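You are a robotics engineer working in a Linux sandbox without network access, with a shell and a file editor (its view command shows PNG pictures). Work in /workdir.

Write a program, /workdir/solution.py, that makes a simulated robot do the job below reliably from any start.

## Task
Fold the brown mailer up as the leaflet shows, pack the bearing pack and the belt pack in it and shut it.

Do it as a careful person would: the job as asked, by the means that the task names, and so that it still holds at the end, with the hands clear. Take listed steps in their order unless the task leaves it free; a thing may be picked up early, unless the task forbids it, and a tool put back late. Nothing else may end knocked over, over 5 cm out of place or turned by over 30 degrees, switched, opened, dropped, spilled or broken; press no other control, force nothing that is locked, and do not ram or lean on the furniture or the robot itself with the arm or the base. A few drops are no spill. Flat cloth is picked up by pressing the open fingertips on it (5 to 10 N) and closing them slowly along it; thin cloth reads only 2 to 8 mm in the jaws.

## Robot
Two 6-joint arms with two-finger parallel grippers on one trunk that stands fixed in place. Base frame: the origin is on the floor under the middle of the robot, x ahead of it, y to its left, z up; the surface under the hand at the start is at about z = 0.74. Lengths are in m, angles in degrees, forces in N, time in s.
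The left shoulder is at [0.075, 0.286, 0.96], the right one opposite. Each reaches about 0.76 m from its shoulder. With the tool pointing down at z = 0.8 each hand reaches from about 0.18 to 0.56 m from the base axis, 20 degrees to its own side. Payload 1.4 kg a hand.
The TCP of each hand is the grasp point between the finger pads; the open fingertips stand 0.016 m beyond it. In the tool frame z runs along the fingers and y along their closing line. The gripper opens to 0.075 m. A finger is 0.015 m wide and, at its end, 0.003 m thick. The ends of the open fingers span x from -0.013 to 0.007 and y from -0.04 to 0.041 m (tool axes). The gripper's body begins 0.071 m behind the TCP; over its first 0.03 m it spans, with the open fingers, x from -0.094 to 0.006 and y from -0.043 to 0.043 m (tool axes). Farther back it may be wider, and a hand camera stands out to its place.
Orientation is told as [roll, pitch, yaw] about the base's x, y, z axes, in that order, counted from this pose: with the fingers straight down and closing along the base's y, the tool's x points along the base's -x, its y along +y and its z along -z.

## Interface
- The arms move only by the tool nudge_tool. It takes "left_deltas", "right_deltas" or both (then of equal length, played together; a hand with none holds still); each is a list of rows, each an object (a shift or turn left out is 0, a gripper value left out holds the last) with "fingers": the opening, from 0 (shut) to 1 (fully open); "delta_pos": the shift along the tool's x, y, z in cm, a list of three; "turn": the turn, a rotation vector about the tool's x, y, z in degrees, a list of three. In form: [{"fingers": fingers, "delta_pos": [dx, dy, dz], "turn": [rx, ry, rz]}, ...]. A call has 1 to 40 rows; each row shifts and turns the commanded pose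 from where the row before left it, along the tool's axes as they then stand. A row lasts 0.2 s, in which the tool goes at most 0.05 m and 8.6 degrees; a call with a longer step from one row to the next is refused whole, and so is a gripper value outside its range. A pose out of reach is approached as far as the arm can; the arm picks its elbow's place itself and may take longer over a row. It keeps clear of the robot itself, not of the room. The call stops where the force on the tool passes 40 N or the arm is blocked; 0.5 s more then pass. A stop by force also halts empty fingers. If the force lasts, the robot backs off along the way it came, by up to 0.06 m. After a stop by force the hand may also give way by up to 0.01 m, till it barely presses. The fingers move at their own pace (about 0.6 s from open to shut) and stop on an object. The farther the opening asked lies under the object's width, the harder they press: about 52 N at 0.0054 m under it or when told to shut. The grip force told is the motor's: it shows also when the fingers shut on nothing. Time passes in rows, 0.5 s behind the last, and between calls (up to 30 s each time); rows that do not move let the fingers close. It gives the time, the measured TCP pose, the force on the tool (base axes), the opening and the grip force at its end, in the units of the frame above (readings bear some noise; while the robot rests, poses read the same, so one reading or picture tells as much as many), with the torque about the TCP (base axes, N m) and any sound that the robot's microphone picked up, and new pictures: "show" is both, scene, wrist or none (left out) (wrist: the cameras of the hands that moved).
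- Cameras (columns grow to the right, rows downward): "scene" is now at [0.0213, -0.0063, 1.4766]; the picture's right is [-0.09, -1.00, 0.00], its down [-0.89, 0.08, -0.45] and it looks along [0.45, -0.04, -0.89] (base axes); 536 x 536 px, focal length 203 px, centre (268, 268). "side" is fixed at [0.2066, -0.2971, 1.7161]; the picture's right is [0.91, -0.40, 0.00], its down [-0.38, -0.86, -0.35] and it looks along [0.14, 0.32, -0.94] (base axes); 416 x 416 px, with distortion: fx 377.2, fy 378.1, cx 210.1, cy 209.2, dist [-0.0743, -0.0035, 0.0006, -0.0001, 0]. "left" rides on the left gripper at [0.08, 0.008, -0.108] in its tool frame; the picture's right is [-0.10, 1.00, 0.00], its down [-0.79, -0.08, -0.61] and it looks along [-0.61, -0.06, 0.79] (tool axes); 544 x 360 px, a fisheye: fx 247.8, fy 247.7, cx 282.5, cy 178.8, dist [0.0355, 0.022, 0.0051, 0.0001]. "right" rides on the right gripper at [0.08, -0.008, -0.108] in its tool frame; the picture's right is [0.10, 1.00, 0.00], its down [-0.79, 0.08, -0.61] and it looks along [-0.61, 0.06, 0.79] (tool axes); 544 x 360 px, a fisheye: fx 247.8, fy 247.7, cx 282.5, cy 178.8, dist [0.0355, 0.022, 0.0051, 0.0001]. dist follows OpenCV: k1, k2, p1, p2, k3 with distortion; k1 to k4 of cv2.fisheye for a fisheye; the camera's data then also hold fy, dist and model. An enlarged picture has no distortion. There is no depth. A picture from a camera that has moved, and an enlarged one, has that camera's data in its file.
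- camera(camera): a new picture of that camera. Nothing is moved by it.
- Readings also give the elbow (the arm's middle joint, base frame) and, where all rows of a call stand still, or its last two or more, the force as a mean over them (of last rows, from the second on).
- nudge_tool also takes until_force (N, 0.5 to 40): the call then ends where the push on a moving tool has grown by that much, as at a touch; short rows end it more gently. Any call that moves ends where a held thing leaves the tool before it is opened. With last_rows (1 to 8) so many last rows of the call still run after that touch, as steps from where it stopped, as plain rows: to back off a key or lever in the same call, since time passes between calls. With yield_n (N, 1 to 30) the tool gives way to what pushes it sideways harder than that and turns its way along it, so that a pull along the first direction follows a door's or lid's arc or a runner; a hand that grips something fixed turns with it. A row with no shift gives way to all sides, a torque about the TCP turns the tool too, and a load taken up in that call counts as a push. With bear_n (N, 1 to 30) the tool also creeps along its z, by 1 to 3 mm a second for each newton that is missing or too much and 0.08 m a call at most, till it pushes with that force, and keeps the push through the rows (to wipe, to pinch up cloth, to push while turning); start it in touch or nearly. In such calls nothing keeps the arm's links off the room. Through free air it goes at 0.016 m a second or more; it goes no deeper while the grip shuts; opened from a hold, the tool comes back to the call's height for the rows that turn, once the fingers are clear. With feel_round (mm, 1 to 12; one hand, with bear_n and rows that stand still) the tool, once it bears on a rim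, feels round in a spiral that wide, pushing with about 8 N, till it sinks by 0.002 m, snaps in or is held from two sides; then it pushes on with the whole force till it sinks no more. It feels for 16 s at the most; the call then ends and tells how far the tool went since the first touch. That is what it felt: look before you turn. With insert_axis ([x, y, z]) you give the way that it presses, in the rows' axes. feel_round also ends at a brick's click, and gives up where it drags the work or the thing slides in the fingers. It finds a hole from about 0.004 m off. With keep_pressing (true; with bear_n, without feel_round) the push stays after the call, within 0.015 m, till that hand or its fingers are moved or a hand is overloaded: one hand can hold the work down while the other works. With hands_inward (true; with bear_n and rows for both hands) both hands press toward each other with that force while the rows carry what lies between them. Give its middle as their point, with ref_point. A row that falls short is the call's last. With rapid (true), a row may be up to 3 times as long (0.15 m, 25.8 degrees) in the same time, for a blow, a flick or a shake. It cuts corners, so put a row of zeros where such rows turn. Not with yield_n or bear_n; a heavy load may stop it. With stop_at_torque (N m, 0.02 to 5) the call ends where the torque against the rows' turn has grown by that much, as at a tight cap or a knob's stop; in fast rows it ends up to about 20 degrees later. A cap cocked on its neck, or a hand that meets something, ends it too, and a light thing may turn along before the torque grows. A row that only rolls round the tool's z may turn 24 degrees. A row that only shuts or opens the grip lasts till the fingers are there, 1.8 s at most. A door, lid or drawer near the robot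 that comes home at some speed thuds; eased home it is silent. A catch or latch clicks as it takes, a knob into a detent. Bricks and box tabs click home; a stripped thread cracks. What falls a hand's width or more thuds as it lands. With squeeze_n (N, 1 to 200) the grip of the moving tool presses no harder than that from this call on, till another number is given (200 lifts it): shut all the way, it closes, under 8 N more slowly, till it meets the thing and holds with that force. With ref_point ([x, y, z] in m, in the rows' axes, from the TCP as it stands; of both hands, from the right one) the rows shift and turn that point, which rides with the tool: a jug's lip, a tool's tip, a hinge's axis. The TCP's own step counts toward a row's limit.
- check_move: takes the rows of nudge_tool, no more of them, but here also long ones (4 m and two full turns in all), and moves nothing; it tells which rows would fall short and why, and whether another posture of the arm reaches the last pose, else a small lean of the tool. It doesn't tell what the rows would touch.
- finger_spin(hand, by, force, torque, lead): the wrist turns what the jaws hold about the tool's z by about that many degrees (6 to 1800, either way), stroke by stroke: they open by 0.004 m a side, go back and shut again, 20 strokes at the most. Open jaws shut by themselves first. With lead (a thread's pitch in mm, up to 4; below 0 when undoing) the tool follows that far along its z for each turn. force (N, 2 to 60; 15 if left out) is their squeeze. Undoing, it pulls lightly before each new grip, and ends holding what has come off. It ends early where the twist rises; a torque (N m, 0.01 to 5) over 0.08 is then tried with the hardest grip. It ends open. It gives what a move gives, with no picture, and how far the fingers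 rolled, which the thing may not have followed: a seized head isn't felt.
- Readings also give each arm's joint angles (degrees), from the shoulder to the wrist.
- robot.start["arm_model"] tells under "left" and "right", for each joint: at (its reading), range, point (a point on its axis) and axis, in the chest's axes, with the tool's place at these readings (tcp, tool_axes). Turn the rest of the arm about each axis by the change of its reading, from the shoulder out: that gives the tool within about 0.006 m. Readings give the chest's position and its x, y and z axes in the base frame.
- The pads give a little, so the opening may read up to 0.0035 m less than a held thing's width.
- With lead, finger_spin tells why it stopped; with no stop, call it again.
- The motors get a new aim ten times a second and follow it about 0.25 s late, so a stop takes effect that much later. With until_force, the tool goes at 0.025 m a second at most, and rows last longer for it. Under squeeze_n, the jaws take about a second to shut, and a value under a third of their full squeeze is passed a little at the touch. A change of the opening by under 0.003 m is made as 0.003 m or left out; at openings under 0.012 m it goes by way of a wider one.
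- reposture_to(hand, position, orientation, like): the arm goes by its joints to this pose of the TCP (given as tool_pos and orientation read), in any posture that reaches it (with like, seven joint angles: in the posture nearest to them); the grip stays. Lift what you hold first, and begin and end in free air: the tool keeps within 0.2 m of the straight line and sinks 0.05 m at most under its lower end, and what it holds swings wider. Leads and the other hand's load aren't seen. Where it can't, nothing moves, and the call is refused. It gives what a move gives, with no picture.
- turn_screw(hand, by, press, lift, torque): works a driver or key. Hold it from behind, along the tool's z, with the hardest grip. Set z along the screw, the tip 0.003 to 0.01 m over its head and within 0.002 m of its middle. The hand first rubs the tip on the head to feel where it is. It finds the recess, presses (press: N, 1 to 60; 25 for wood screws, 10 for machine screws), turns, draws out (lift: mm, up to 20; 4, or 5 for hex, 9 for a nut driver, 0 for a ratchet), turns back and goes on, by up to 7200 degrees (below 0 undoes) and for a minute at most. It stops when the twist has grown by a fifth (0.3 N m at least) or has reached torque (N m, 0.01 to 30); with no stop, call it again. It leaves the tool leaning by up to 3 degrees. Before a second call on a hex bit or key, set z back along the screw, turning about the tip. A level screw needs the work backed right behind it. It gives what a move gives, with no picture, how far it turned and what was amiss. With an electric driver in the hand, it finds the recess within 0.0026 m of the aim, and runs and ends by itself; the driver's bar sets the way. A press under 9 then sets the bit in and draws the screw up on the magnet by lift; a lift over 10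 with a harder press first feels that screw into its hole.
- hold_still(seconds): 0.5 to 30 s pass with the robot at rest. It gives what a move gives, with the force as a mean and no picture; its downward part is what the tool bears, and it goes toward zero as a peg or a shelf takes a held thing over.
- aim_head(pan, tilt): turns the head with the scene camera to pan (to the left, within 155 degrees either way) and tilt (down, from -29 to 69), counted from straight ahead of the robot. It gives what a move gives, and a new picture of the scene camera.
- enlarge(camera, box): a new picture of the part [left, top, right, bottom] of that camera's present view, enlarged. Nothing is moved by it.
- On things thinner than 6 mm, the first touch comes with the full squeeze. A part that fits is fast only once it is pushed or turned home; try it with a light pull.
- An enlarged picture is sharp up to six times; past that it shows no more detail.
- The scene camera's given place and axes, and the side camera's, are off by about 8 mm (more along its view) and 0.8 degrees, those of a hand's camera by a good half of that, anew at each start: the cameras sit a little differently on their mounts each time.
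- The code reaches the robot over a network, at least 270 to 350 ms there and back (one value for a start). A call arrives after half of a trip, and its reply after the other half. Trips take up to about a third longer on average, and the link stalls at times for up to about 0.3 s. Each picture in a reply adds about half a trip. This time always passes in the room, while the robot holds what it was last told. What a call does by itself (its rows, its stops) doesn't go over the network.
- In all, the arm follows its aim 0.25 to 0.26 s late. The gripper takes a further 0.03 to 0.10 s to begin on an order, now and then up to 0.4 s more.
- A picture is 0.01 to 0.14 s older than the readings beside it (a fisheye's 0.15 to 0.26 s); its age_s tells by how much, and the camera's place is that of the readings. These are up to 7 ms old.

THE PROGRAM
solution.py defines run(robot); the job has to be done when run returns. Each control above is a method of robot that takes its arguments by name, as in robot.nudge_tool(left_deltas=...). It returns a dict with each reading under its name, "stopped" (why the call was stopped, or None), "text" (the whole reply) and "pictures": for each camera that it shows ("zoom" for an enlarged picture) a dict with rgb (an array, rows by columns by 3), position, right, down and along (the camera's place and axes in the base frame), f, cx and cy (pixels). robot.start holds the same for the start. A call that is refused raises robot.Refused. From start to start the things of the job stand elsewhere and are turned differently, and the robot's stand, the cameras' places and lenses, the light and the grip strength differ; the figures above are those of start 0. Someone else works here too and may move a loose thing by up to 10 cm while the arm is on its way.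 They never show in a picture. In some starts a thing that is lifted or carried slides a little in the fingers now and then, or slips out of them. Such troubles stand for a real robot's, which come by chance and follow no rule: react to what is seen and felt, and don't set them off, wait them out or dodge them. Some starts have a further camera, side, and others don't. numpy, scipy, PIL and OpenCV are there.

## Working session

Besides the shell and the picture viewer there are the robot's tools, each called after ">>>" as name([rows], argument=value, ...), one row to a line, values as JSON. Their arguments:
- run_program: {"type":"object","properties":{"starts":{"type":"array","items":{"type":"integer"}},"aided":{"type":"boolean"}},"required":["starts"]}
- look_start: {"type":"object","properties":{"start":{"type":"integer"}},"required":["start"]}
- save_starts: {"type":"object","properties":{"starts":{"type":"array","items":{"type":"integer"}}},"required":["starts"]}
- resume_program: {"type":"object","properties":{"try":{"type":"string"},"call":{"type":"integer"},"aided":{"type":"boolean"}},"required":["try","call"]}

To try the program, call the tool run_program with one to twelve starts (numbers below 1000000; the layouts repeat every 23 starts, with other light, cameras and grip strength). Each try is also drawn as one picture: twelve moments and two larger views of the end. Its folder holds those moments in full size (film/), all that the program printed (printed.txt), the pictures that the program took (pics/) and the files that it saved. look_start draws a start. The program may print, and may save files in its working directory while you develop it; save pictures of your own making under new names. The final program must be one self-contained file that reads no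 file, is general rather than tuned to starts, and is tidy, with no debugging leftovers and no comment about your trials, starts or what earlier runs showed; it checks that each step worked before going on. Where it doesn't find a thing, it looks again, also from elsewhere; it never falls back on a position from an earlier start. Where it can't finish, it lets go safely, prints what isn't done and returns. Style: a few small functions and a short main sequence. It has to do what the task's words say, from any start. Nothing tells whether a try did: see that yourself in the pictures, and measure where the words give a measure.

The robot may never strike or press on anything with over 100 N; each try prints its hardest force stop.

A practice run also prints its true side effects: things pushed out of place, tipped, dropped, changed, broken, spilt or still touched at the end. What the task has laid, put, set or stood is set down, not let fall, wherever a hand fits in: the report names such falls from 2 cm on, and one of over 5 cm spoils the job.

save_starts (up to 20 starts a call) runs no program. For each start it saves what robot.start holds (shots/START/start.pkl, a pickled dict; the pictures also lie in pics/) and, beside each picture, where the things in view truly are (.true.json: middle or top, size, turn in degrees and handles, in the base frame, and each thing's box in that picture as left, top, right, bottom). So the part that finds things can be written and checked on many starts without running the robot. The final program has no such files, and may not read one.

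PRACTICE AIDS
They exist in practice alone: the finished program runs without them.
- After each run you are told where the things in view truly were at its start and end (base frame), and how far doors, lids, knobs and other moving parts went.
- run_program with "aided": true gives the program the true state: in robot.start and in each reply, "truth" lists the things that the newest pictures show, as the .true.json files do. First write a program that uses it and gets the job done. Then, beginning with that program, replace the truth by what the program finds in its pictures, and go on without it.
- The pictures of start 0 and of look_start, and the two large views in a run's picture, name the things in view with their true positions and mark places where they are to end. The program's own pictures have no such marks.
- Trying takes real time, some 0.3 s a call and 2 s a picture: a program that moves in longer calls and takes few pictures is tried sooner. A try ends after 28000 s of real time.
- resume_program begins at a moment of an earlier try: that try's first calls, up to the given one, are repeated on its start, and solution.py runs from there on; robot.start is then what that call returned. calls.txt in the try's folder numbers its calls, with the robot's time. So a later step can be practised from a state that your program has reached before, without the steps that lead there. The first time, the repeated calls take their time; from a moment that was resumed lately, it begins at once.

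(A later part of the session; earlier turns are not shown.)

```bash
cd /workdir; cat src/10_base.py src/20_arm.py src/40_cell.py
```

```text
"""Folds the brown mailer as its leaflet shows, packs the two packs and shuts the lid.

Lengths are in mm, angles in degrees, forces in N.  The box frame has its origin on the table under the
middle of the box's floor, X to the box's right, Y toward its lid and Z up.  A side is +1 (right) or -1 (left).
"""
import copy
import re
from collections import namedtuple

import cv2
import numpy as np
from scipy.ndimage import map_coordinates
from scipy.optimize import least_squares
from scipy.spatial.transform import Rotation

X, Y, Z = np.eye(3)
RIGHT, LEFT = 1, -1
SIDES = (RIGHT, LEFT)


class Failed(Exception):
    """A step that could not be done."""


def vec(*values):
    return np.array(values, float)


def unit(v):
    return v / np.maximum(np.linalg.norm(v, axis=-1, keepdims=True), 1e-9)


def dot(a, b):
    return (a * b).sum(-1)


def spin(rotation_vector):
    return cv2.Rodrigues(np.radians(np.asarray(rotation_vector, float)))[0]


def spin_of(matrix):
    return Rotation.from_matrix(matrix).as_rotvec(degrees=True)


def sin(angle):
    return np.sin(np.radians(angle))


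def cos(angle):
    return np.cos(np.radians(angle))


def bearing(x, y):
    return np.degrees(np.arctan2(y, x))


def wrap(angle):
    return (angle + 180) % 360 - 180


# ---------------------------------------------------------------- the mailer

CARD = 3.0
Panel = namedtuple('Panel', 'parent hinge axis outline')


def blank_panels():
    """The die line.  A panel is named by its kind, and by its side too if it comes in a pair."""
    def whole(half):
        return np.array(half + [(-x, y) for x, y in half[::-1]], float)

    def strip(x0, y0, x1, y1):
        return [(x0, -y0), (x1, -y1), (x1, y1), (x0, y0)]

    ear = [(85, 54.5), (129.5, 55), (133.4, 58.5), (133, 90.6), (110, 106.5), (85, 107.5)]
    wing = [(77, 113), (82, 113), (89, 116), (103, 126), (115.5, 140), (125.8, 156), (125.7, 188.5), (77, 205.7)]
    inner = [(153.1, 49.5), (208, 46.5), (208, 37), (210.6, 35.5), (210.6, 18.5), (208, 17)]
    panels = {
        'floor': Panel(None, 0 * X, X, whole([(88.2, -52.5), (88.2, 52.5)])),
        'front': Panel('floor', -52.5 * Y, -X, whole([(85, -52.5), (85, -110), (10.5, -110), (7.5, -102.5), (1, -99.5)])),
        'back': Panel('floor', 52.5 * Y, X, whole([(85, 52.5), (85, 110.5)])),
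        'lid': Panel('back', 110.5 * Y, X, whole([(77, 110.5), (77, 212.2)])),
        'tuck': Panel('lid', 212.2 * Y, X, whole([(72.5, 212.2), (72.5, 243), (70, 253), (62, 262), (52, 264.5)]))}
    for side in SIDES:
        for kind, parent, hinge, outline in (
                ('front ear', 'front', 85, [(x, -y) for x, y in ear]),
                ('back ear', 'back', 85, ear),
                ('wing', 'lid', 77, wing),
                ('outer', 'floor', 88.2, strip(88.2, 53.5, 146.3, 53.5)),
                ('rim', ('outer', side), 146.3, strip(146.3, 49.5, 153.1, 49.5)),
                ('inner', ('rim', side), 153.1, inner + [(x, -y) for x, y in inner[::-1]])):
            panels[kind, side] = Panel(parent, side * hinge * X, -side * Y, np.array(outline) * (side, 1.0))
    return panels


def border(outline, spacing=4):
    """Points along an outline and the outward normal at each."""
    turning = np.sign(cv2.contourArea(outline.astype('float32'), True))
    points, normals = [], []
    for a, b in zip(outline, np.roll(outline, -1, 0)):
        count = int(np.linalg.norm(b - a) / spacing)
        points += [[*(a + (b - a) * (i + 0.5) / count), 0] for i in range(count)]
        normals += [turning * unit(vec(b[1] - a[1], a[0] - b[0], 0))] * count
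    return np.array(points), np.array(normals)


def stencil(outline):
    mask = np.zeros((1200, 1200), 'uint8')
    return cv2.fillPoly(mask, [np.round(outline * 2 + 600).astype('int32')], 1).astype(bool)


def within(name, points):
    """Which points of the die line's plane lie on a panel."""
    u, v = np.clip(points[:, :2] * 2 + 600.5, 0, 1199).astype(int).T
    return STENCILS[name][v, u]


PANELS = blank_panels()
BORDERS = {name: border(panel.outline) for name, panel in PANELS.items()}
STENCILS = {name: stencil(panel.outline) for name, panel in PANELS.items()}
IS_CUT = np.concatenate([~np.any([within(other, points + 0.9 * normals) for other in PANELS if other != name], 0)
                         for name, (points, normals) in BORDERS.items()])
LATCHED = {'front': 90, 'back': 90, 'front ear': 90, 'back ear': 90, 'outer': 90, 'rim': 81, 'inner': 99}
RESTING = {'wing': 103, 'tuck': 55}     # where the lid's flaps stay once they are folded
MIDDLE = vec(0, 45, 0)                  # the flat blank's centre of mass


class Box:
    """Where the mailer lies, the direction of its Y, and how far each crease is folded."""

    def __init__(self, origin, heading, folds=None):
        self.origin, self.heading, self.folds = np.array(origin, float), heading, dict(folds or {})
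        self.axes = spin((heading - 90) * Z)

    def point(self, local):
        return self.origin + np.asarray(local) @ self.axes.T

    def local(self, point):
        return (np.asarray(point) - self.origin) @ self.axes

    def changed(self, shift=(0, 0, 0), folds=None):
        """A copy, shifted by x, y and a turn, with some folds replaced."""
        return Box(self.origin + (*shift[:2], 0), self.heading + shift[2], {**self.folds, **(folds or {})})

    def is_settled(self, name):
        """Whether a crease's angle is known for good: it is held by a side wall's tabs, or is that of a folded flap of the lid."""
        kind, sides = (name, SIDES) if isinstance(name, str) else (name[0], name[1:])
        if kind in RESTING:
            return self.folds.get(name) == RESTING[kind]
        return kind in LATCHED and any(self.folds.get(('inner', side)) == LATCHED['inner'] for side in sides)

    def frames(self):
        """For each panel, the map from the die line to its mid-plane in the base frame."""
        frames = {None: (self.axes, self.origin + CARD / 2 * Z)}
        for name, panel in PANELS.items():
            axes, origin = frames[panel.parent]
            fold = spin(panel.axis * self.folds.get(name, 0))
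            frames[name] = axes @ fold, origin + axes @ (panel.hinge - fold @ panel.hinge)
        del frames[None]
        return frames

    def edges(self):
        """Points on all panels' borders, their outward normals and their panels' normals."""
        parts = [(BORDERS[name][0] @ axes.T + origin, BORDERS[name][1] @ axes.T, np.tile(axes[:, 2], (len(BORDERS[name][0]), 1)))
                 for name, (axes, origin) in self.frames().items()]
        return [np.vstack(part) for part in zip(*parts)]

    def middle(self):
        """About where the centre of mass lies, in the box frame."""
        return MIDDLE * (1 + 2 * cos(self.folds.get('back', 0))) / 3

    def first_hit(self, eye, points):
        """At what share of the way from the eye to each point the card is met (inf for never)."""
        nearest = np.full(len(points), np.inf)
        for name, (axes, origin) in self.frames().items():
            start, rays = (eye - origin) @ axes, (points - eye) @ axes
            share = -start[2] / (rays[:, 2] + 1e-9)
            nearest = np.where(within(name, start + rays * share[:, None]) & (share > 0), np.minimum(nearest, share), nearest)
        return nearest


# ---------------------------------------------------------------- the arms

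LIMITS = vec([-148, 173], [-88, 118], [2, 175], [-88, 88], [2, 178], [-118, 118])
UPPER_ARM, FOREARM, FOREARM_BEND, WRIST, HAND, HAND_OFFSET, TIP = 264, 252.3, 13.76, 74, 182.3, 44, 16
MOTOR_GIVE = np.degrees(0.001 / vec(60, 60, 50, 10, 10, 10))    # degrees per N mm; this shows in the readings
WRIST_GIVE = vec(0, 0, 0, 0.0012, 0.0012, 0.0012)               # degrees per N mm; this does not
FRICTION_LAG = vec(0.28, 0.3, 0.28, 0.7, 0.75, 0.75)            # by which an unloaded joint trails its command
LOAD_FRICTION = 0.12
WEIGHTS = vec(0, 26, 20, 9.8, 9.8, 9.8)                         # what each joint carries, reckoned at the hand
BACKLASH = 0.1
TRUNK_CORNER = vec(140, 0, 855)                                 # the upper edge of its front
POINTING_DOWN = np.diag([-1.0, 1.0, -1.0])
NO_FORCE = np.zeros(3)
Way = namedtuple('Way', 'tip tool force grip', defaults=(NO_FORCE, None))


def tool(sail=0, back=0, out=0):
    """The right hand's axes in the box frame.  The fingers' slanted edge (the sail) first points along Y;
    the hand then leans back toward -Y and out toward X, and the whole is turned about Z by `sail`."""
    return spin(sail * Z) @ spin(out * Y) @ spin(back * X) @ spin(90 * Z) @ POINTING_DOWN


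class Arm:
    """Kinematics of one arm, with its errors of build, and the pose that it was last told."""

    def __init__(self, side):
        self.side, self.name = side, 'right' if side == RIGHT else 'left'
        self.shoulder = vec(60, -300 * side, 960)
        self.errors = np.zeros((6, 3))      # six joint zeros, base shift and turn, camera shift and turn
        self.friction, self.going = FRICTION_LAG.copy(), np.zeros(6)
        self.as_read = self.joints = self.opening = self.command = self.aim = self.turning_point = None

    def forward(self, q):
        """The fingertips' nominal place, the tool's axes, and the joints' torques for a force at a point.  Takes arrays too."""
        swing, lift, elbow, bend, yaw, roll = np.moveaxis(q, -1, 0)[..., None]
        out, across = cos(swing) * X + self.side * sin(swing) * Y, cos(swing) * Y - self.side * sin(swing) * X
        upper_arm, forearm, along, ahead = (sin(angle) * out + cos(angle) * Z for angle in (
            lift, lift + elbow - FOREARM_BEND, lift + elbow + bend, lift + elbow + bend + 90))
        joints = np.cumsum([self.shoulder + 0 * out, 20 * out, UPPER_ARM * upper_arm, FOREARM * forearm, WRIST * along, 0 * out], 0)
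        yaw, roll = self.side * (yaw - 90), self.side * roll
        unrolled, tool_z = cos(yaw) * across + sin(yaw) * along, cos(yaw) * along - sin(yaw) * across
        tool_x, tool_y = cos(roll) * ahead + sin(roll) * unrolled, cos(roll) * unrolled - sin(roll) * ahead
        joint_axes = np.array([self.side * Z + 0 * out, across, across, across, self.side * ahead, self.side * tool_z])
        return (joints[-1] + HAND * tool_z + HAND_OFFSET * tool_x, np.stack([tool_x, tool_y, tool_z], -1),
                lambda force, point: np.moveaxis(dot(np.cross(joint_axes, point - joints), force), 0, -1))

    def inverse(self, tip, axes):
        """The joint angles for a pose, or for an array of poses."""
        tool_x, tool_y, tool_z = np.moveaxis(axes, -1, 0)
        wrist = tip - HAND * tool_z - HAND_OFFSET * tool_x - self.shoulder
        out = unit(wrist * (1, 1, 0))
        pitch = bearing(tool_z[..., 2], dot(tool_z, out)) % 360
        yaw = np.degrees(np.arcsin(np.clip(dot(tool_z, np.cross(Z, out)), -1, 1)))
        unrolled = cos(pitch)[..., None] * out - sin(pitch)[..., None] * Z
        roll = bearing(dot(unrolled, tool_x), -dot(unrolled, tool_y))
        r, z = dot(wrist, out) - 20 - WRIST * sin(pitch), wrist[..., 2] - WRIST * cos(pitch)
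        elbow = np.degrees(np.arccos(np.clip((r * r + z * z - UPPER_ARM ** 2 - FOREARM ** 2) / (2 * UPPER_ARM * FOREARM), -1, 1)))
        lift = bearing(z, r) - bearing(UPPER_ARM + FOREARM * cos(elbow), FOREARM * sin(elbow))
        elbow += FOREARM_BEND
        return np.stack([self.side * bearing(out[..., 0], out[..., 1]), lift, elbow, pitch - lift - elbow,
                         90 - self.side * yaw, self.side * roll], -1)

    def torques(self, q, force=NO_FORCE):
        """The joints' torques from the arm's weight, and for a push of the fingertips."""
        tip, axes, torques = self.forward(q)
        return WEIGHTS * torques(-Z, tip - axes @ vec(35, 0, 140)), torques(force, tip)

    def give(self, q, force):
        """By how much the soft joints give under a push of the fingertips."""
        return (MOTOR_GIVE + WRIST_GIVE) * self.torques(q, force)[1]

    def sag(self, q):
        return WRIST_GIVE * self.torques(q)[0]

    def lag(self, q, force=NO_FORCE):
        weight, push = self.torques(q, force)
        return self.friction + LOAD_FRICTION * MOTOR_GIVE * abs(weight - push)

    def pose(self, q=None, errors=None):
        """Where the fingertips and the tool truly are at these joint readings."""
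        q, errors = self.joints if q is None else q, self.errors if errors is None else errors
        tip, axes, _ = self.forward(q + errors[:2].ravel() + self.sag(q))
        tilt = spin(errors[3])
        return self.shoulder + errors[2] + tilt @ (tip - self.shoulder), tilt @ axes

    def solve(self, way):
        tilt = spin(-self.errors[3])
        q = self.inverse(self.shoulder + tilt @ (way.tip - self.shoulder - self.errors[2]), tilt @ way.tool)
        return q - self.errors[:2].ravel() - self.sag(q)

    def outline(self, way, q):
        """Outermost points of the hand, its camera and the wrist."""
        width = 37 + (self.opening if way.grip is None else way.grip) / 2
        points = [way.tip + way.tool @ vec(*point) for point in (
            (0, 0, 0), (-81, width, -86), (-81, -width, -86), (6, width, -86), (6, -width, -86), (100, 0, -128), (-HAND_OFFSET, 0, -HAND))]
        pitch = q[..., 1:4].sum(-1, keepdims=True)
        return np.array(points + [points[-1] - WRIST * (sin(pitch) * unit((points[-1] - self.shoulder) * (1, 1, 0)) + cos(pitch) * Z)])

    def from_trunk(self, tip, axes, grip):
        """How far the hand keeps from the trunk, as the robot reckons it."""
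        width = 12 + (self.opening if grip is None else grip) / 2
        balls = vec([101, 0, -146, 24], [-86, width, -79, 41], [-86, -width, -79, 41], [-20, 17, -69, 73], [-20, -17, -69, 73],
                    [-47, 0, -137, 58], [-HAND_OFFSET, 0, -HAND, 52])
        x, _, z = np.moveaxis((tip - TRUNK_CORNER)[..., None] + axes @ balls[:, :3].T, -2, 0)
        return np.min(np.where(z > 0, np.hypot(np.maximum(x, 0), z), x) - balls[:, 3], -1)

    def margin(self, way):
        """What the arm has to spare at a pose: degrees to a joint's limit, or steps of 3 mm to its full stretch or the trunk."""
        q = self.inverse(way.tip, way.tool)
        told = self.forward(q + self.give(q, way.force)) if np.any(way.force) else way
        stretch = (UPPER_ARM + FOREARM) * (cos(6) - cos((q[..., 2] - FOREARM_BEND) / 2))
        return np.min([np.minimum(q - LIMITS[:, 0], LIMITS[:, 1] - q).min(-1), stretch / 3, self.from_trunk(*told[:2], way.grip) / 3], 0)

    def read(self, reading):
        axes = Rotation.from_euler('xyz', reading[self.name + '_orientation'], degrees=True).as_matrix() @ POINTING_DOWN
        self.as_read = 1000 * vec(*reading[self.name + '_tool_pos']) + TIP * axes[:, 2], axes
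        self.joints = self.inverse(*self.as_read) - BACKLASH * self.going
        self.opening = 1000 * reading[self.name + '_opening']

    def steps(self, ways, pace):
        """The poses, one for each row, on straight lines through the ways."""
        steps, last = [], self.aim
        for way in ways:
            turn, swing = spin_of(last.tool.T @ way.tool), abs(self.inverse(*way[:2]) - self.inverse(*last[:2]))[:5].max()
            count = int(np.ceil(max(max(np.linalg.norm(way.tip - last.tip), 4.5 * swing) / pace, np.linalg.norm(turn) / 7,
                                    np.linalg.norm(way.force - last.force) / 4, 1)))
            steps += [Way(last.tip + (way.tip - last.tip) * share, last.tool @ spin(turn * share),
                          last.force + (way.force - last.force) * share, way.grip)
                      for share in np.arange(1, count + 1) / count]
            last = way
        return steps

    def glide(self, way):
        """The poses, one for each row, on a straight line in joint space."""
        start, end = self.solve(self.aim), self.solve(way)
        poses = [self.pose(start + (end - start) * share) for share in np.linspace(0, 1, 9)]
        count = 1 + int(8 * max(max(np.linalg.norm(b[0] - a[0]) / 44, np.linalg.norm(spin_of(a[1].T @ b[1])) / 7.8)
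                                for a, b in zip(poses, poses[1:])))
        return [Way(*self.pose(start + (end - start) * i / count), grip=way.grip) for i in range(1, count)] + [way]

    def rows(self, steps):
        """Rows for the steps, each with the state after it.  The command leads each joint by its friction
        and by what the soft joint gives under the step's force."""
        rows, (point, axes), going, turning_point = [], self.command, self.going, self.turning_point
        for step in steps:
            q = self.solve(step)
            moving = (abs(q - turning_point) > 0.3) | ((q - turning_point) * going > 0)
            going, turning_point = np.where(moving, np.sign(q - turning_point), going), np.where(moving, q, turning_point)
            told = q + going * self.lag(q, step.force) + self.give(q, step.force)
            tip, new_axes, _ = self.forward(np.clip(told, LIMITS[:, 0] + 1, LIMITS[:, 1] - 1))
            shift, turn = (tip - TIP * new_axes[:, 2] - point) @ axes, spin_of(axes.T @ new_axes)
            share = 1 / max(1, np.linalg.norm(shift) / 49, np.linalg.norm(turn) / 8.5)
            point, axes = point + axes @ shift * share, axes @ spin(turn * share)
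            row = {'delta_pos': list(shift * share / 10), 'turn': list(turn * share)}
            rows.append((row if step.grip is None else {**row, 'fingers': step.grip / 75}, ((point, axes), step, going, turning_point)))
        return rows

    def learn_lag(self, travel):
        """After a move through free air, notes how far the joints that moved have stayed behind."""
        point, axes = self.command
        behind = self.inverse(point + TIP * axes[:, 2], axes) - self.joints
        self.friction += 0.3 * np.clip(behind * self.going - self.lag(self.joints), -0.5, 0.5) * (travel * self.going > 1.5)


# ---------------------------------------------------------------- the robot

OPEN, SHUT = 75, 0


class Cell:
    """The robot, and what is known of the table and the mailer."""

    def __init__(self, robot):
        self.robot, self.reading = robot, robot.start
        self.arms = {side: Arm(side) for side in SIDES}
        self.head, self.head_errors = View(robot.start['pictures']['scene']), np.zeros((2, 3))
        self.box = self.table = None
        self.sightings, self.sounds, self.packs = [], [], {}
        self.note(robot.start)

    def note(self, reading):
        self.reading = reading
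        self.sounds += re.findall('heard: (.*)', reading['text'])
        for arm in self.arms.values():
            arm.read(reading)

    def play(self, steps, settle=1, **options):
        """Runs the steps of one or both arms.  Card that gives way in the fingers stops a call; the rest then follows."""
        done, count = 0, max(map(len, steps.values())) + settle
        while done < count:
            plans = {self.arms[side]: self.arms[side].rows((part + part[-1:] * count)[done:min(count, done + 40)]) for side, part in steps.items()}
            self.note(self.robot.nudge_tool(**{arm.name + '_deltas': [row for row, _ in plan] for arm, plan in plans.items()}, **options))
            stopped = self.reading['stopped'] or ''
            gave_way = re.search(r'row (\d+).*left the tool', stopped)
            if not gave_way and (stopped or 'short' in self.reading['text']):
                raise Failed(f'a move was cut short: {stopped or "out of reach"}')
            ran = int(gave_way[1]) if gave_way else min(40, count - done)
            for arm, plan in plans.items():
                arm.command, arm.aim, arm.going, arm.turning_point = plan[ran - 1][1]
            for side, arm in self.arms.items() if gave_way else ():
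                tip, axes = arm.as_read
                arm.command, steps = (tip - TIP * axes[:, 2], axes), {side: [arm.aim], **steps}
            done += ran

    def check_reach(self, side, ways):
        if min(self.arms[side].margin(way) for way in ways) < 0:
            raise Failed(f'the {self.arms[side].name} hand cannot reach its work')

    def move(self, side, *ways, pace=25, braced=False, **options):
        """Moves a hand along straight lines.  If braced, the other hand pushes back as hard as this one pushes."""
        self.check_reach(side, ways)
        steps = {side: self.arms[side].steps(ways, pace)}
        if braced:
            steps[-side] = [self.arms[-side].aim._replace(force=step.force * (-1, -1, 0)) for step in steps[side]]
        self.play(steps, **options)

    def fly(self, goals):
        """Moves hands through free air, each by its ways in turn."""
        steps, starts = {}, {}
        for side, ways in goals.items():
            self.check_reach(side, ways)
            arm, steps[side] = copy.copy(self.arms[side]), []
            for way in ways:
                steps[side] += arm.glide(way)
                arm.aim = way
            starts[side] = arm.solve(steps[side][-3:][0]) if len(steps[side]) > 2 else arm.joints
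        self.play(steps, settle=2)
        for side, start in starts.items():
            self.arms[side].learn_lag(self.arms[side].joints - start)

    def parking(self, side):
        return Way(vec(225, -300 * side, 930), POINTING_DOWN)

    def park(self, *sides):
        self.fly({side: [self.parking(side)._replace(grip=SHUT)] for side in sides})

    def repose(self, side):
        """Sends a hand to its parking pose by its joints, which also makes its command known."""
        arm, way = self.arms[side], self.parking(side)
        like = list(arm.solve(way))
        self.note(self.robot.reposture_to(hand=arm.name, position=list((way.tip + TIP * Z) / 1000), orientation=[0, 0, 0],
                                          like=like[:2] + [0] + like[2:]))
        arm.command, arm.aim = (way.tip + TIP * Z, way.tool), Way(*arm.pose())
        arm.going, arm.turning_point = np.zeros(6), arm.joints

    def withdraw(self):
        """Sets down a pack that is held, lets go, draws both hands back along their fingers and parks them, wherever they were stopped."""
        for side, arm in self.arms.items():
            tip, axes = arm.pose()
            if self.box and arm.opening > 30 and self.reading[arm.name + '_grasp_force'] > 8:
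                rows = [{'delta_pos': list(-Z @ axes)}] * int(np.clip((tip[2] - self.box.origin[2]) / 10, 1, 40))
                self.note(self.robot.nudge_tool(**{arm.name + '_deltas': rows}, until_force=15))
            if np.linalg.norm(tip - self.parking(side).tip) > 60:
                rows = [{'fingers': min(arm.opening + 40, OPEN) / OPEN if arm.opening > 1 else 0}] * 4 + [{'delta_pos': [0, 0, -2.5]}] * 6
                self.note(self.robot.nudge_tool(**{arm.name + '_deltas': rows}))
        for side in SIDES:
            self.repose(side)

    def look(self, point, radius):
        """An enlarged picture from the head, of a ball round the point."""
        self.head.correct(self.head_errors)
        centre, half = self.head.project(point), radius * self.head.lens['f'] / ((point - self.head.eye) @ self.head.axes[:, 2])
        corners = np.clip(np.r_[centre - half, centre + half], 0, 2 * self.head.lens['cx'])
        return View(self.robot.enlarge(camera='scene', box=[int(c) for c in corners])['pictures']['zoom']).correct(self.head_errors)

    def overview(self):
        return View(self.robot.camera(camera='scene')['pictures']['scene']).correct(self.head_errors)

    def track(self, *creases, alone=False):
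        """Looks where the mailer is now and how far the named creases are folded; searches for it if it was moved."""
        for attempt in range(3):
            guess = search_mailer(self.overview(), self.box, 60)[1] if attempt else self.box
            found = fit_mailer(self.look(guess.point((0, 30, 20)), 260), guess, creases, alone and not attempt)
            if found:
                self.box = found
                return
        raise Failed('the mailer is not where, or not folded as, it should be')

    def look_from_hand(self, side):
        arm = self.arms[side]
        return View(self.robot.camera(camera=arm.name)['pictures'][arm.name], arm).correct(arm.errors)


def placed(frame, side, way):
    """A way given in a box's frame for the right hand, in the base frame; mirrored if it is for the left."""
    mirror = frame.axes * (side, 1, 1)
    return Way(frame.origin + mirror @ way.tip, mirror @ way.tool * (1, side, 1), mirror @ way.force, way.grip)


class Rehearsal:
    """Stands in for a hand and only notes the ways that it is sent."""

    def __init__(self, side, frame):
        self.side, self.frame, self.ways = side, frame, []

    def note(self, ways):
        for way in ways:
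            self.ways.append(way._replace(grip=self.ways[-1].grip) if way.grip is None and self.ways else way)

    def fly(self, *ways):
        self.note(ways)

    def move(self, *ways, **manner):
        self.note(ways)

    def park(self):
        pass

    def look(self, *kinds):
        pass

    def check_grip(self, layers):
        pass

    def heard(self, sound):
        return False

    def crease(self, kind):
        return kind if kind in PANELS else (kind, self.side)

    def fold(self, kind):
        return self.frame.folds.get(self.crease(kind), 0)

    def assume(self, folds):
        """Notes how some creases on this hand's side must stand now."""
        self.frame.folds.update({self.crease(kind): angle for kind, angle in folds.items()})

    def press(self, point, axes, force, grip):
        """Comes down on a point and presses on it."""
        self.fly(Way(point + 40 * Z, axes, grip=grip))
        self.move(Way(point + 10 * Z, axes), Way(point, axes), Way(point, axes), Way(point, axes, -force * Z), pace=12)

    def pinch(self, *ways):
        self.move(*ways, ways[-1]._replace(grip=SHUT))
        self.check_grip(1)

    def back_off(self, distance=70):
        tip, axes, *_ = self.ways[-1]
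        self.move(Way(tip, axes), Way(tip - distance * axes[:, 2], axes))

    def leave(self, distance=70):
        self.back_off(distance)
        self.park()


class Hand(Rehearsal):
    """A hand at work.  Its ways are written as for the right hand, in the mailer's frame or another."""

    def __init__(self, cell, side, frame=None):
        super().__init__(side, frame or cell.box)
        self.cell, self.arm, self.sounds_before = cell, cell.arms[side], len(cell.sounds)

    def placed(self, ways):
        self.note(ways)
        return [placed(self.frame, self.side, way) for way in ways]

    def fly(self, *ways):
        self.cell.fly({self.side: self.placed(ways)})

    def move(self, *ways, **manner):
        self.cell.move(self.side, *self.placed(ways), **manner)

    def check_grip(self, layers):
        if not -2.2 < self.arm.opening - layers * CARD < 1.5 * layers ** 2:
            raise Failed(f'the {self.arm.name} hand does not hold the card as it should')

    def park(self):
        self.cell.park(self.side)

    def look(self, *kinds):
        """Sets the frame anew where the mailer is seen now.  The named creases on this hand's side may have changed."""
        self.cell.track(*map(self.crease, kinds), alone=True)
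        self.frame = self.cell.box

    def assume(self, folds):
        super().assume(folds)
        self.cell.box.folds.update({self.crease(kind): angle for kind, angle in folds.items()})

    def heard(self, sound):
        """Whether a sound was heard since this hand began its work."""
        return any(sound in text for text in self.cell.sounds[self.sounds_before:])

    def miss(self):
        """How far the fingertips are from where they were sent."""
        return (self.arm.pose()[0] - self.arm.aim.tip) @ self.frame.axes * (self.side, 1, 1)
```

```bash
cd /workdir; cat src/60_fold.py src/62_sides.py src/65_lid.py src/80_jobs.py
```

```text
# ---------------------------------------------------------------- folding

HOLD = 15


def swung(hinge, outward, radius, angle, offset=0):
    """A point of a panel that lay along `outward` from its hinge and has risen by the angle, `offset` off its inner face."""
    return hinge + radius * (cos(angle) * outward + sin(angle) * Z) + offset * (cos(angle) * Z - sin(angle) * outward)


def with_pad(point, axes, outward, force=NO_FORCE, grip=OPEN):
    """The way that puts the pad of the open hand's outer finger at a point."""
    return Way(point - grip / 2 * axes[:, 1] * np.sign(axes[:, 1] @ outward), axes, force, grip)


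def lift_edge(hand, hinge, outward, radius, axes, top):
    """Catches a flat panel's edge on a finger pad and leads it up along its arc.  The pad keeps pressing toward the hinge."""
    def on_edge(angle, push, lift):
        return with_pad(swung(hinge, outward, radius, angle), axes, outward, swung(0, outward, -push, angle, lift), 40)

    hand.press(with_pad(hinge + (radius + 9) * outward, axes, outward, grip=40).tip, axes, 3, 40)
    hand.move(*[on_edge(0, push, lift) for push, lift in ((1.5, -3), (3, -3), (4.5, -3), (5, -2), (5, -1), (5, 0))],
              *[on_edge(angle, 5, min(0.9, angle / 14)) for angle in np.r_[1:14:2, 15:top + 1:3]],
              on_edge(0.8 * top, 0, 0), on_edge(0.6 * top, 0, 0), on_edge(0.5 * top, -1, 0))


def crease_lid(hand, holder, sail=90):
    """Bends the lid up a little by the tuck flap's edge, so that a finger fits under it."""
    holder.press(vec(0, 88, 5), tool(90, 35, -10), HOLD, SHUT)
    lift_edge(hand, vec(10, 110.5, 1.5), Y, 154, tool(sail, 15, 8 * sin(sail)), 42)
    hand.leave()
    holder.leave()


def under_tuck(angle, out=0):
    return with_pad(swung(vec(50 + out, 52.5, 1.5), Y, 186, angle), spin(max(angle - 20, 0) / 2 * X) @ tool(0, 20, 65), X)


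def raise_back_wall(hand, holder):
    holder.press(vec(0, 10, 5), tool(90, 35), HOLD, 60)
    hand.fly(under_tuck(12, 70))
    hand.move(under_tuck(2.5, 50), under_tuck(2.5))
    hand.move(*[under_tuck(angle) for angle in (*range(8, 87, 6), *range(80, 31, -6))], under_tuck(32, 70))
    hand.park()
    holder.leave()


BEFORE_FRONT_WALL = [Way(vec(20, -124, height), tool(90, 35, -22), grip=SHUT) for height in (90, 14)]


def behind_front_wall(angle, force=0, radius=44):
    return Way(swung(vec(20, -52.5, 1.5), -Y, radius, angle, np.interp(angle, (20, 60), (-8, -4))),
               tool(90, 35, np.interp(angle, (25, 90), (-42, -34))), swung(0, -Y, 0, angle, force), SHUT)


def lift_front_wall(hand, holder):
    """Rocks the blank onto its half raised back wall, gets a finger under the front wall and bends it up."""
    def straddling(rock, force):
        return Way(vec(25, 52.5, 3) + spin(rock * X) @ vec(0, -12, 7), spin((10 + rock) * X) @ tool(90, 25), -force * Z, OPEN)

    hand.fly(*BEFORE_FRONT_WALL)
    holder.press(*straddling(0, 0)[:2], 2, OPEN)
    holder.move(straddling(-22, 2))
    hand.move(behind_front_wall(22, 0, 39), behind_front_wall(26, 2, 39), pace=15)
    holder.move(straddling(0, 4), straddling(5, 8), straddling(5, HOLD))
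    hand.move(*[behind_front_wall(angle, 3.8, 39) for angle in range(28, 79, 5)],
              *[behind_front_wall(angle) for angle in (65, 55, 45, 35, 25)], *BEFORE_FRONT_WALL[::-1])
    hand.park()
    holder.leave()


def fold_front_wall(hand, holder, start=25, over=162):
    holder.press(vec(-14, 30, 5), tool(90, 35), HOLD, SHUT)
    hand.fly(*BEFORE_FRONT_WALL)
    hand.move(behind_front_wall(start),
              *[behind_front_wall(angle, np.interp(angle, (start, start + 20, 135, over), (0, 3, 4.5, 11))) for angle in np.linspace(start, over, 22)])
    hand.move(*[behind_front_wall(angle) for angle in np.linspace(over, 70, 7)])
    hand.leave()
    holder.leave()


def behind_lid(angle, out=0, force=0):
    """The shut fingers behind the lid, sliding down onto the back wall as that comes over."""
    reach, gap = np.interp(angle, (80, 120, 131), (172, 100, 38)), np.interp(angle, (30, 100), (16, 5))
    crease = swung(vec(55 + out, 52.5, 1.5), Y, min(reach, 58), angle)
    return Way(swung(crease, Y, max(reach - 58, 0), angle + 18 * (reach > 58), -gap),
               tool(0, np.interp(angle, (10, 60, 120), (30, 15, 5)), np.interp(angle, (130, 150), (45, 22))),
               swung(0, Y, -min(force / 3, 0.4 + force / 5) * (angle > 80), angle, force), SHUT)


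def behind_back_wall(angle, out=0, force=0):
    return Way(swung(vec(55 + out, 52.5, 1.5 + out / 3), Y, 42, angle, -6),
               tool(0, np.interp(angle, (100, 140), (-9, 5)) + out / 6, np.interp(angle, (130, 150), (45, 22))), swung(0, Y, 0, angle, force), SHUT)


def push_back_wall(hand, over, force=0):
    hand.fly(behind_back_wall(50, 110))
    hand.move(*[behind_back_wall(angle, 0, np.interp(angle, (90, over), (0, force))) for angle in (50, 70, 85, 95, over, over, 100, 90, 75, 60)],
              behind_back_wall(60, 110))


def fold_back_wall(hand, holder, start=10):
    holder.press(vec(165, 0, 5), tool(90, 38), HOLD, 60)
    hand.fly(behind_lid(start, 110))
    hand.move(behind_lid(start), *[behind_lid(angle, 0, np.interp(angle, (20, 50, 80, 120, 132, 158), (0, 0.9, 1, 2.2, 4, 22)))
                                   for angle in (*np.linspace(start, 120, 20), *range(123, 160, 3), 159, 159)])
    hand.move(*[behind_back_wall(angle) for angle in np.linspace(158, 55, 14)], behind_back_wall(55, 110))
    hand.park()
    holder.leave()


def on_front_wall(hand, shift=(0, 0, 0), grip=None, force=0):
    angle = max(hand.fold('front'), 88)
    return Way(swung(vec(38, -52.5, 1.5), -Y, 33, angle) + shift, tool(90, 38, angle - 88), -force * Z, grip)


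def hold_front_wall(holder, force=10):
    holder.fly(on_front_wall(holder, (12, -8, 60), 48))
    holder.pinch(on_front_wall(holder, -3 * Y), on_front_wall(holder))
    holder.move(on_front_wall(holder, force=force))


def release_front_wall(holder):
    holder.move(on_front_wall(holder), on_front_wall(holder, grip=36), on_front_wall(holder, (12, -8, 60)))
    holder.park()


def push_ear(hand, end, start, over, axes_at):
    """Sweeps the shut fingers round the hinge of the front (-1) or the back (+1) ear."""
    def behind(angle, radius=36, out=0, force=0):
        wall = 85 if end < 0 else 80
        up, inward = swung(0, end * Y, 1, wall), swung(0, end * Y, 0, wall, 1)
        along, push = cos(angle) * X + sin(angle) * inward, cos(angle) * inward - sin(angle) * X
        return Way(vec(85 + out, end * 52.5, 1.5 + out / 3) + 22 * up + radius * along - 4 * push, axes_at(angle), force * push, SHUT)

    rest = 0.6 * over - 25
    hand.fly(behind(start, 52, 75))
    hand.move(behind(start, 52, 30), behind(start, 52),
              *[behind(angle, force=np.interp(angle, (20, 80), (0, 1.2))) for angle in np.linspace(start + 10, over, 18)])
    hand.move(*[behind(angle) for angle in np.linspace(over, rest, 7)], behind(rest, out=75))


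def bend_lid_back(hand):
    """The lid has to stand upright, clear of the side flaps.  The back wall is pushed over till the holder's hand bends the lid back."""
    for over in (112, 118):
        if hand.fold('lid') > 4 and max(hand.frame.folds.get(('back ear', side), 0) for side in SIDES) < 45:
            push_back_wall(hand, over, 6)
            hand.look('back', 'lid')


def fold_ears(hand, holder):
    hold_front_wall(holder, 13)
    hand.look('back', 'lid')
    bend_lid_back(hand)
    push_ear(hand, 1, -72, 100, lambda angle: tool(0, np.interp(angle, (-20, 80), (0, 32)), 45))
    push_ear(hand, 1, 15, 155, lambda angle: tool(90, np.interp(angle, (60, 130), (36, 27)), -32))
    push_ear(hand, -1, -65, 155, lambda angle: tool(90, 35, np.interp(angle, (100, 140), (-15, -3))))
    hand.park()
    release_front_wall(holder)


def straighten_back_wall(hand):
    """The back wall sags at the least jolt; a light push sets it up again."""
    push_back_wall(hand, 102)
    hand.move(ABOVE_SIDE_FLAP)
    hand.assume({'back': 87})


def push_lid_back(hand):
    """A lid that leans forward has its wing in the side flap's way."""
    hand.move(*[Way(vec(x, y, 122), tool(0, 42, 25), push * Y, SHUT)
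                for x, y, push in ((150, 0, 0), (98, 10, 0), (98, 50, 0.6), (98, 78, 0.6), (98, 78, 0.6), (98, 20, 0))], ABOVE_SIDE_FLAP)
    hand.assume({'lid': 0})


def pushing(point, out, grip=SHUT, force=NO_FORCE):
    """The pad that lies toward the box's middle at a point."""
    return with_pad(point, tool(0, np.interp(point[0], (130, 185), (35, 15)), out), -X, force, grip)


def under_side_flap(angle, force=0):
    return pushing(swung(vec(88.2, -18, 1.5), X, np.interp(angle, (40, 90), (96, 84)), angle, -3), np.interp(angle, (40, 90), (45, 25)), SHUT, swung(0, X, 0, angle, force))


def over_side_flap(angle):
    return pushing(swung(vec(88, -18, 60), X, np.interp(angle, (90, 180), (26, 46)), angle, -3), np.interp(angle, (90, 150), (25, 12)),
                   np.interp(angle, (90, 135), (SHUT, OPEN)), swung(0, X, 0, angle, np.interp(angle, (90, 110), (1.5, 3))))


ABOVE_SIDE_FLAP = pushing(vec(225, -18, 115), 45)
SIDE_FLAP = 'outer', 'rim', 'inner'
DOWN_THE_INNER_WALL = pushing(vec(45, -17, 44), 10, 58, -2 * Z), pushing(vec(48, -15, 38), 8, 48, -Z), pushing(vec(54, -13, 30), 5, 39)


def lift_side_flap(hand, holder):
    """The holder lifts the mailer, so that a finger gets under the flap and can bend it up."""
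    hold_front_wall(holder, 0)
    hand.look()
    hand.fly(pushing(vec(245, -20, 40), 45))
    holder.move(on_front_wall(holder, 32 * Z))
    hand.move(pushing(vec(228, -20, 7), 45), pushing(vec(188, -20, 7), 45), under_side_flap(15))
    holder.move(*[on_front_wall(holder, force=force) for force in (0, 0, 10)], pace=12)
    hand.move(*[under_side_flap(angle, 1) for angle in range(20, 81, 10)], *[under_side_flap(angle) for angle in range(70, 19, -10)],
              pushing(vec(245, -20, 40), 45), ABOVE_SIDE_FLAP)
    hand.park()
    release_front_wall(holder)


def pinch_side_wall(hand):
    """Holds the rolled wall ever more tightly and strokes it down, till its tabs click.  The hand has just room between the front wall and the lid."""
    def astride(height, grip, force=NO_FORCE):
        return Way(vec(min(90 - grip / 2, 85), np.interp(height, (20, 36, 70), (-7, -12, -22)), height), tool(0, 35), force, grip)

    hand.move(astride(29, 30))
    for grip, force in ((12, 4), (10, 6), (8, 8)):
        hand.move(astride(35, 22), astride(36, 22), astride(36, grip), astride(36, grip, X))
        hand.move(astride(33, grip, vec(1.5, 0, -3)), astride(22, grip, vec(1.5, 0, -force)), astride(22, grip, vec(1.5, 0, -force)), pace=5)
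        hand.move(astride(22, 15, -3 * Z), astride(22, 15), astride(22, 26))
        if hand.heard('click'):
            break
    hand.move(astride(30, 36), astride(70, 36), astride(100, 36))


def roll_flat_flap(hand):
    hand.move(pushing(vec(225, -18, 20), 45), under_side_flap(10),
              *[under_side_flap(angle, np.interp(angle, (20, 70), (0, 1))) for angle in range(20, 81, 10)],
              *[over_side_flap(angle) for angle in range(90, 196, 7)], *DOWN_THE_INNER_WALL, braced=True)


def roll_curled_flap(hand):
    """A flap that has sprung back: one finger raises the outer wall and keeps it up, while the other strokes the inner wall down."""
    def behind(angle, radius=47, out=45, grip=OPEN, push=0, down=0):
        return with_pad(swung(vec(88.2, -8 - radius / 5, 1.5), X, radius, angle, -2), tool(0, 35, out), X, swung(0, X, 0, angle, push) - down * Z, grip)

    hand.move(behind(30, 90), *[behind(angle, push=(angle - 30) / 40) for angle in range(30, 91, 10)],
              behind(90, 47, 40, 50, 2), behind(90, 47, 32, 34, 2), braced=True)
    hand.move(behind(90, 45, 25, 34, 2, 1), behind(90, 34, 15, 34, 0.5, 3), behind(90, 24, 5, 31, 0, 2), pace=10, braced=True)


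def roll_side_wall(hand, holder):
    """Leads the side flap up and over the ears, and pinches it together.  The tabs cannot go home while the back wall
    leans out, which the flap may bring about when it is first rolled; so it may take a second go."""
    hold_front_wall(holder)
    hand.fly(ABOVE_SIDE_FLAP)
    hand.look('back', 'lid', *SIDE_FLAP)
    for _ in range(2):
        if not hand.frame.is_settled('back'):
            straighten_back_wall(hand)
        elif lid_lean(hand) > 4:
            push_lid_back(hand)
        if not hand.heard('click'):
            (roll_curled_flap if hand.fold('rim') + hand.fold('inner') > 50 else roll_flat_flap)(hand)
            pinch_side_wall(hand)
        if hand.heard('click'):
            hand.assume(LATCHED)
            break
        hand.fly(ABOVE_SIDE_FLAP)
        hand.look('back', 'lid', *SIDE_FLAP)
    hand.park()
    release_front_wall(holder)


# ---------------------------------------------------------------- the lid
# A flap of the lid is given by a point of its crease, the way out from there, the hand's lean, how far from
# the crease it is gripped, and how far it is turned.

Flap = namedtuple('Flap', 'hinge outward lean reach turn')
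TUCK, WING = Flap(vec(42, 0, 101.7), Z, 78, 22, 92), Flap(vec(77, 0, 48), X, 69, 27, 100)


def lid_lean(hand):
    """How far the lid leans forward from upright."""
    return hand.fold('back') + hand.fold('lid') - 90


def at_lid(hand, way, lean=None):
    """A way that is given from the hinge of an upright lid, for the lid as it leans."""
    turn = spin((lid_lean(hand) if lean is None else lean) * X)
    return Way(swung(vec(0, 52.5, 1.5), Y, 58, hand.fold('back')) + turn @ way.tip, turn @ way.tool, turn @ way.force, way.grip)


def at_flap(hand, flap, reach, grip, angle=0, back=0, ahead=0, force=0, lean=None):
    """The fingers on both sides of a flap that is folded by the angle.  They may be drawn back, or set ahead of its plane."""
    turn = spin(angle * np.cross(Y, flap.outward))
    tip = reach * flap.outward - ahead * Y - back * tool(90, flap.lean)[:, 2]
    axes = tool(90, flap.lean - max(tip[0], 0) / 6)
    return at_lid(hand, Way(flap.hinge + turn @ tip, turn @ axes, -force * flap.outward, grip), lean)


def bearing_down(way):
    return way._replace(force=-5 * Z)


def hold_lid(hand):
    """Pinches the lid and its flat wing from the side."""
    hand.fly(at_flap(hand, WING, 70, 60))
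    hand.pinch(at_flap(hand, WING, -23, 60))
    hand.move(bearing_down(at_flap(hand, WING, -23, SHUT)))


def lean_lid(hand, lean):
    """Swings the lid, which the hand holds by a wing's crease."""
    leans = np.linspace(lid_lean(hand), lean, 6)
    hand.move(*[bearing_down(at_flap(hand, WING, -23, SHUT, lean=lean)) for lean in leans], pace=15)
    hand.assume({'lid': lean + 90 - hand.fold('back')})


def let_rise(hand):
    """Opens in front of the lid, so that a wing that was pressed flat on it can rise, and draws back."""
    hand.move(*[at_flap(hand, WING, -23, grip, ahead=max(grip / 2 - 5, 0)) for grip in (SHUT, 25, 50, OPEN, OPEN)],
              at_flap(hand, WING, -15, OPEN, back=88, ahead=28))


def turn_flap(hand, flap, start=0):
    """Turns a flap in the fingers, and lets go of it where it will rest."""
    rest = 0.6 * flap.turn - 12
    hand.fly(at_flap(hand, flap, flap.reach, 50, start, 55))
    hand.pinch(at_flap(hand, flap, flap.reach, 50, start))
    hand.move(*[at_flap(hand, flap, flap.reach, SHUT, angle) for angle in (*np.linspace(start, flap.turn, 10), *np.linspace(flap.turn, rest, 5))])
    hand.move(at_flap(hand, flap, flap.reach, 30, rest), at_flap(hand, flap, flap.reach, 30, rest, 60))


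def bend_on(hand, flap, *stages):
    """With the fingers astride the lid, the front one bends a half folded flap on."""
    hand.move(at_flap(hand, flap, 52, 42, back=50, ahead=5), at_flap(hand, flap, 52, 42, ahead=5))
    hand.move(*[at_flap(hand, flap, reach, grip, ahead=ahead, force=force) for reach, grip, ahead, force in ((24, 42, 5, 0), *stages)], pace=8, braced=True)


def fold_tuck(hand, holder):
    """The lid is held leaning back at first, which spares the wrist of the hand that turns the flap.
    The flap is not pressed flat, as its spring against the front wall is what will keep the lid shut."""
    hold_lid(holder)
    hand.look()
    lean_lid(holder, -12)
    turn_flap(hand, TUCK, hand.fold('tuck'))
    lean_lid(holder, 3)
    bend_on(hand, TUCK, (0, 42, 5, 3.6), (0, 42, 5, 3.6), (24, 42, 5, 0), (45, 42, 5, 0))
    hand.leave(55)
    let_rise(holder)
    holder.park()
    hand.look('lid', 'tuck')
    if hand.fold('tuck') > 18:
        hand.assume({'tuck': RESTING['tuck']})


def fold_wings(hand, holder):
    """Each hand in turn holds the lid while the other folds a wing.  The last one also bends the lid forward."""
    hold_lid(holder)
    hand.look()
    for worker, other in ((hand, holder), (holder, hand)):
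        turn_flap(worker, WING)
        bend_on(worker, WING, (2, 42, 5, 2.6), (-12, 38, 7, 3.2), (-27, 28, 10, 2.9), (-27, 28, 10, 2.9), (-27, SHUT, 0, 2), (-23, SHUT, 0, 0))
        worker.check_grip(2)
        worker.assume({'wing': RESTING['wing']})
        worker.move(bearing_down(at_flap(worker, WING, -23, SHUT)))
        let_rise(other)
    hand.park()
    lean_lid(holder, 58)
    lean_lid(holder, 22)
    let_rise(holder)
    holder.park()


def shut_lid(hand, helper):
    """One fingertip bends the tuck flap in, till that is past the front wall, while the other leads the lid down.
    The helper keeps the mailer from being pushed away."""
    def on_tuck(lean, angle, tilt, grip, push, clear=0):
        point = vec(0, 0, 101.7) + spin(angle * X) @ vec(0, 2 + clear, 33)
        force = -push * unit(point) - max(lean - 42, 0) / 25 * Y
        return at_lid(hand, with_pad(point - 12 * X, tool(90, 20, tilt), -Y, force, grip), lean)

    def on_lid(lean, tilt, grip, force):
        return with_pad(at_lid(hand, Way(vec(-12, 2, 68), POINTING_DOWN), lean).tip, tool(90, 20, -tilt), Y, -force * Z, grip)

    behind = [Way(vec(*tip), tool(0, 2, 55), grip=50) for tip in ((125, 80, 80), (10, 76, 36), (10, 63, 36))]
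    helper.fly(behind[0])
    helper.move(*behind[1:])
    hand.look()
    start = max(lid_lean(hand), 20)
    if start < 62:
        hand.fly(on_tuck(start, 58, 2, 46, 0, 32))
        hand.move(on_tuck(start, 58, 12, 46, 0, 8), *[on_tuck(*stage) for stage in (
            (start, 62, 17, 46, 0.5), (start + 3, 76, 25, 47, 2.5), (34, 92, 36, 48, 4), (38, 108, 32, 39, 3.5), (42, 122, 29, 33, 3),
            (55, 122, 29, 33, 2.5), (66, 120, 29, 33, 2))], on_lid(70, 22, 38, 1.5), on_lid(73, 5, 50, 1.5), pace=8, braced=True)
    else:
        hand.fly(on_lid(45, 0, 64, 0))
    hand.move(*[on_lid(lean, 0, 64, force) for lean, force in ((78, 2), (86, 2.5), (92, 5), (92, 5))], pace=10, braced=True)
    hand.assume({'tuck': 90})
    hand.leave()
    helper.move(*behind[::-1])
    helper.park()


def is_lid_down(cell):
    """A shut lid is plain from above.  One that stands ajar shows its front crease, or the inside, across the mailer."""
    view = cell.look(cell.box.origin, 150)
    light = view.sample(view.project(cell.box.point([[(x, y, 61) for x in range(-60, 61, 4)] for y in range(-43, 43)])))[2].mean(1)
    return abs(light[4:] - light[:-4]).max() < 0.07


# ---------------------------------------------------------------- the job

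def fold(cell, jobs):
    """Does the first of the jobs, and tells whether its creases stand as they should."""
    job, method = jobs[0], bring_within_reach(cell, jobs)
    method.work(Hand(cell, method.side), Hand(cell, -method.side))
    cell.box = cell.box.changed(folds={name: angle for name, angle in job.folds.items() if not cell.box.is_settled(name)})
    cell.track(*job.folds)
    return all(cell.box.folds[name] >= least for name, least in job.least.items())


def shut(cell, jobs):
    return fold(cell, jobs) and is_lid_down(cell)


Job = namedtuple('Job', 'name methods folds least do', defaults=({}, {}, fold))


def either_hand(work, sequels=()):
    return [Method(work, side, sequels) for side in SIDES]


JOBS = [
    Job('make room', [], do=make_room),
    Job('crease the lid', either_hand(crease_lid), {'lid': 12}, {'lid': 6}),
    Job('raise the back wall', either_hand(raise_back_wall), {'back': 22}, {'back': 10}),
    Job('lift the front wall', either_hand(lift_front_wall), {'front': 35}, {'front': 20}),
    Job('fold the front wall up', either_hand(fold_front_wall), {'front': 85}, {'front': 70}),
    Job('fold the back wall up', either_hand(fold_back_wall), {'back': 85, 'lid': 4}, {'back': 68}),
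    *[Job('fold two ears in', [Method(fold_ears, side)], {('front ear', side): 85, ('back ear', side): 85},
          {('front ear', side): 68, ('back ear', side): 68}) for side in SIDES],
    *[job for side in SIDES for job in (
        Job('lift a side flap', [Method(lift_side_flap, side)], {('outer', side): 30}, {('outer', side): 16}),
        Job('roll a side wall in', [Method(roll_side_wall, side)], {('outer', side): 50, ('rim', side): 50, ('inner', side): 60},
            {('inner', side): LATCHED['inner']}))],
    *[Job(name, either_hand(reach_berths), do=stow) for name in PACKS],
    Job('fold the tuck flap', either_hand(fold_tuck), {'tuck': 50}, {'tuck': RESTING['tuck']}),
    Job('fold the wings', either_hand(fold_wings, either_hand(shut_lid)), {'lid': 24}, {('wing', side): RESTING['wing'] for side in SIDES}),
    Job('shut the lid', either_hand(shut_lid), {'lid': 90}, {'lid': 62}, shut),
]


def persist(cell, jobs):
    """Does the first of the jobs, anew if need be."""
    job = jobs[0]
    for attempt in range(4):
        try:
            if job.do(cell, jobs):
                return
            print(f'{job.name}: the result is not as it should be')
        except Failed as trouble:
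            print(f'{job.name}: {trouble}')
            cell.withdraw()
            cell.track(*job.folds)
    raise Failed('it did not work in four attempts')


def run(robot):
    cell, jobs = Cell(robot), list(JOBS)
    try:
        get_ready(cell)
        while jobs:
            persist(cell, jobs)
            jobs.pop(0)
        print('The mailer is folded, packed and shut.')
    except (Failed, robot.Refused) as trouble:
        cell.withdraw()
        print(f'Stopped: {trouble}.  Not done: {"; ".join(job.name for job in jobs)}.')
```

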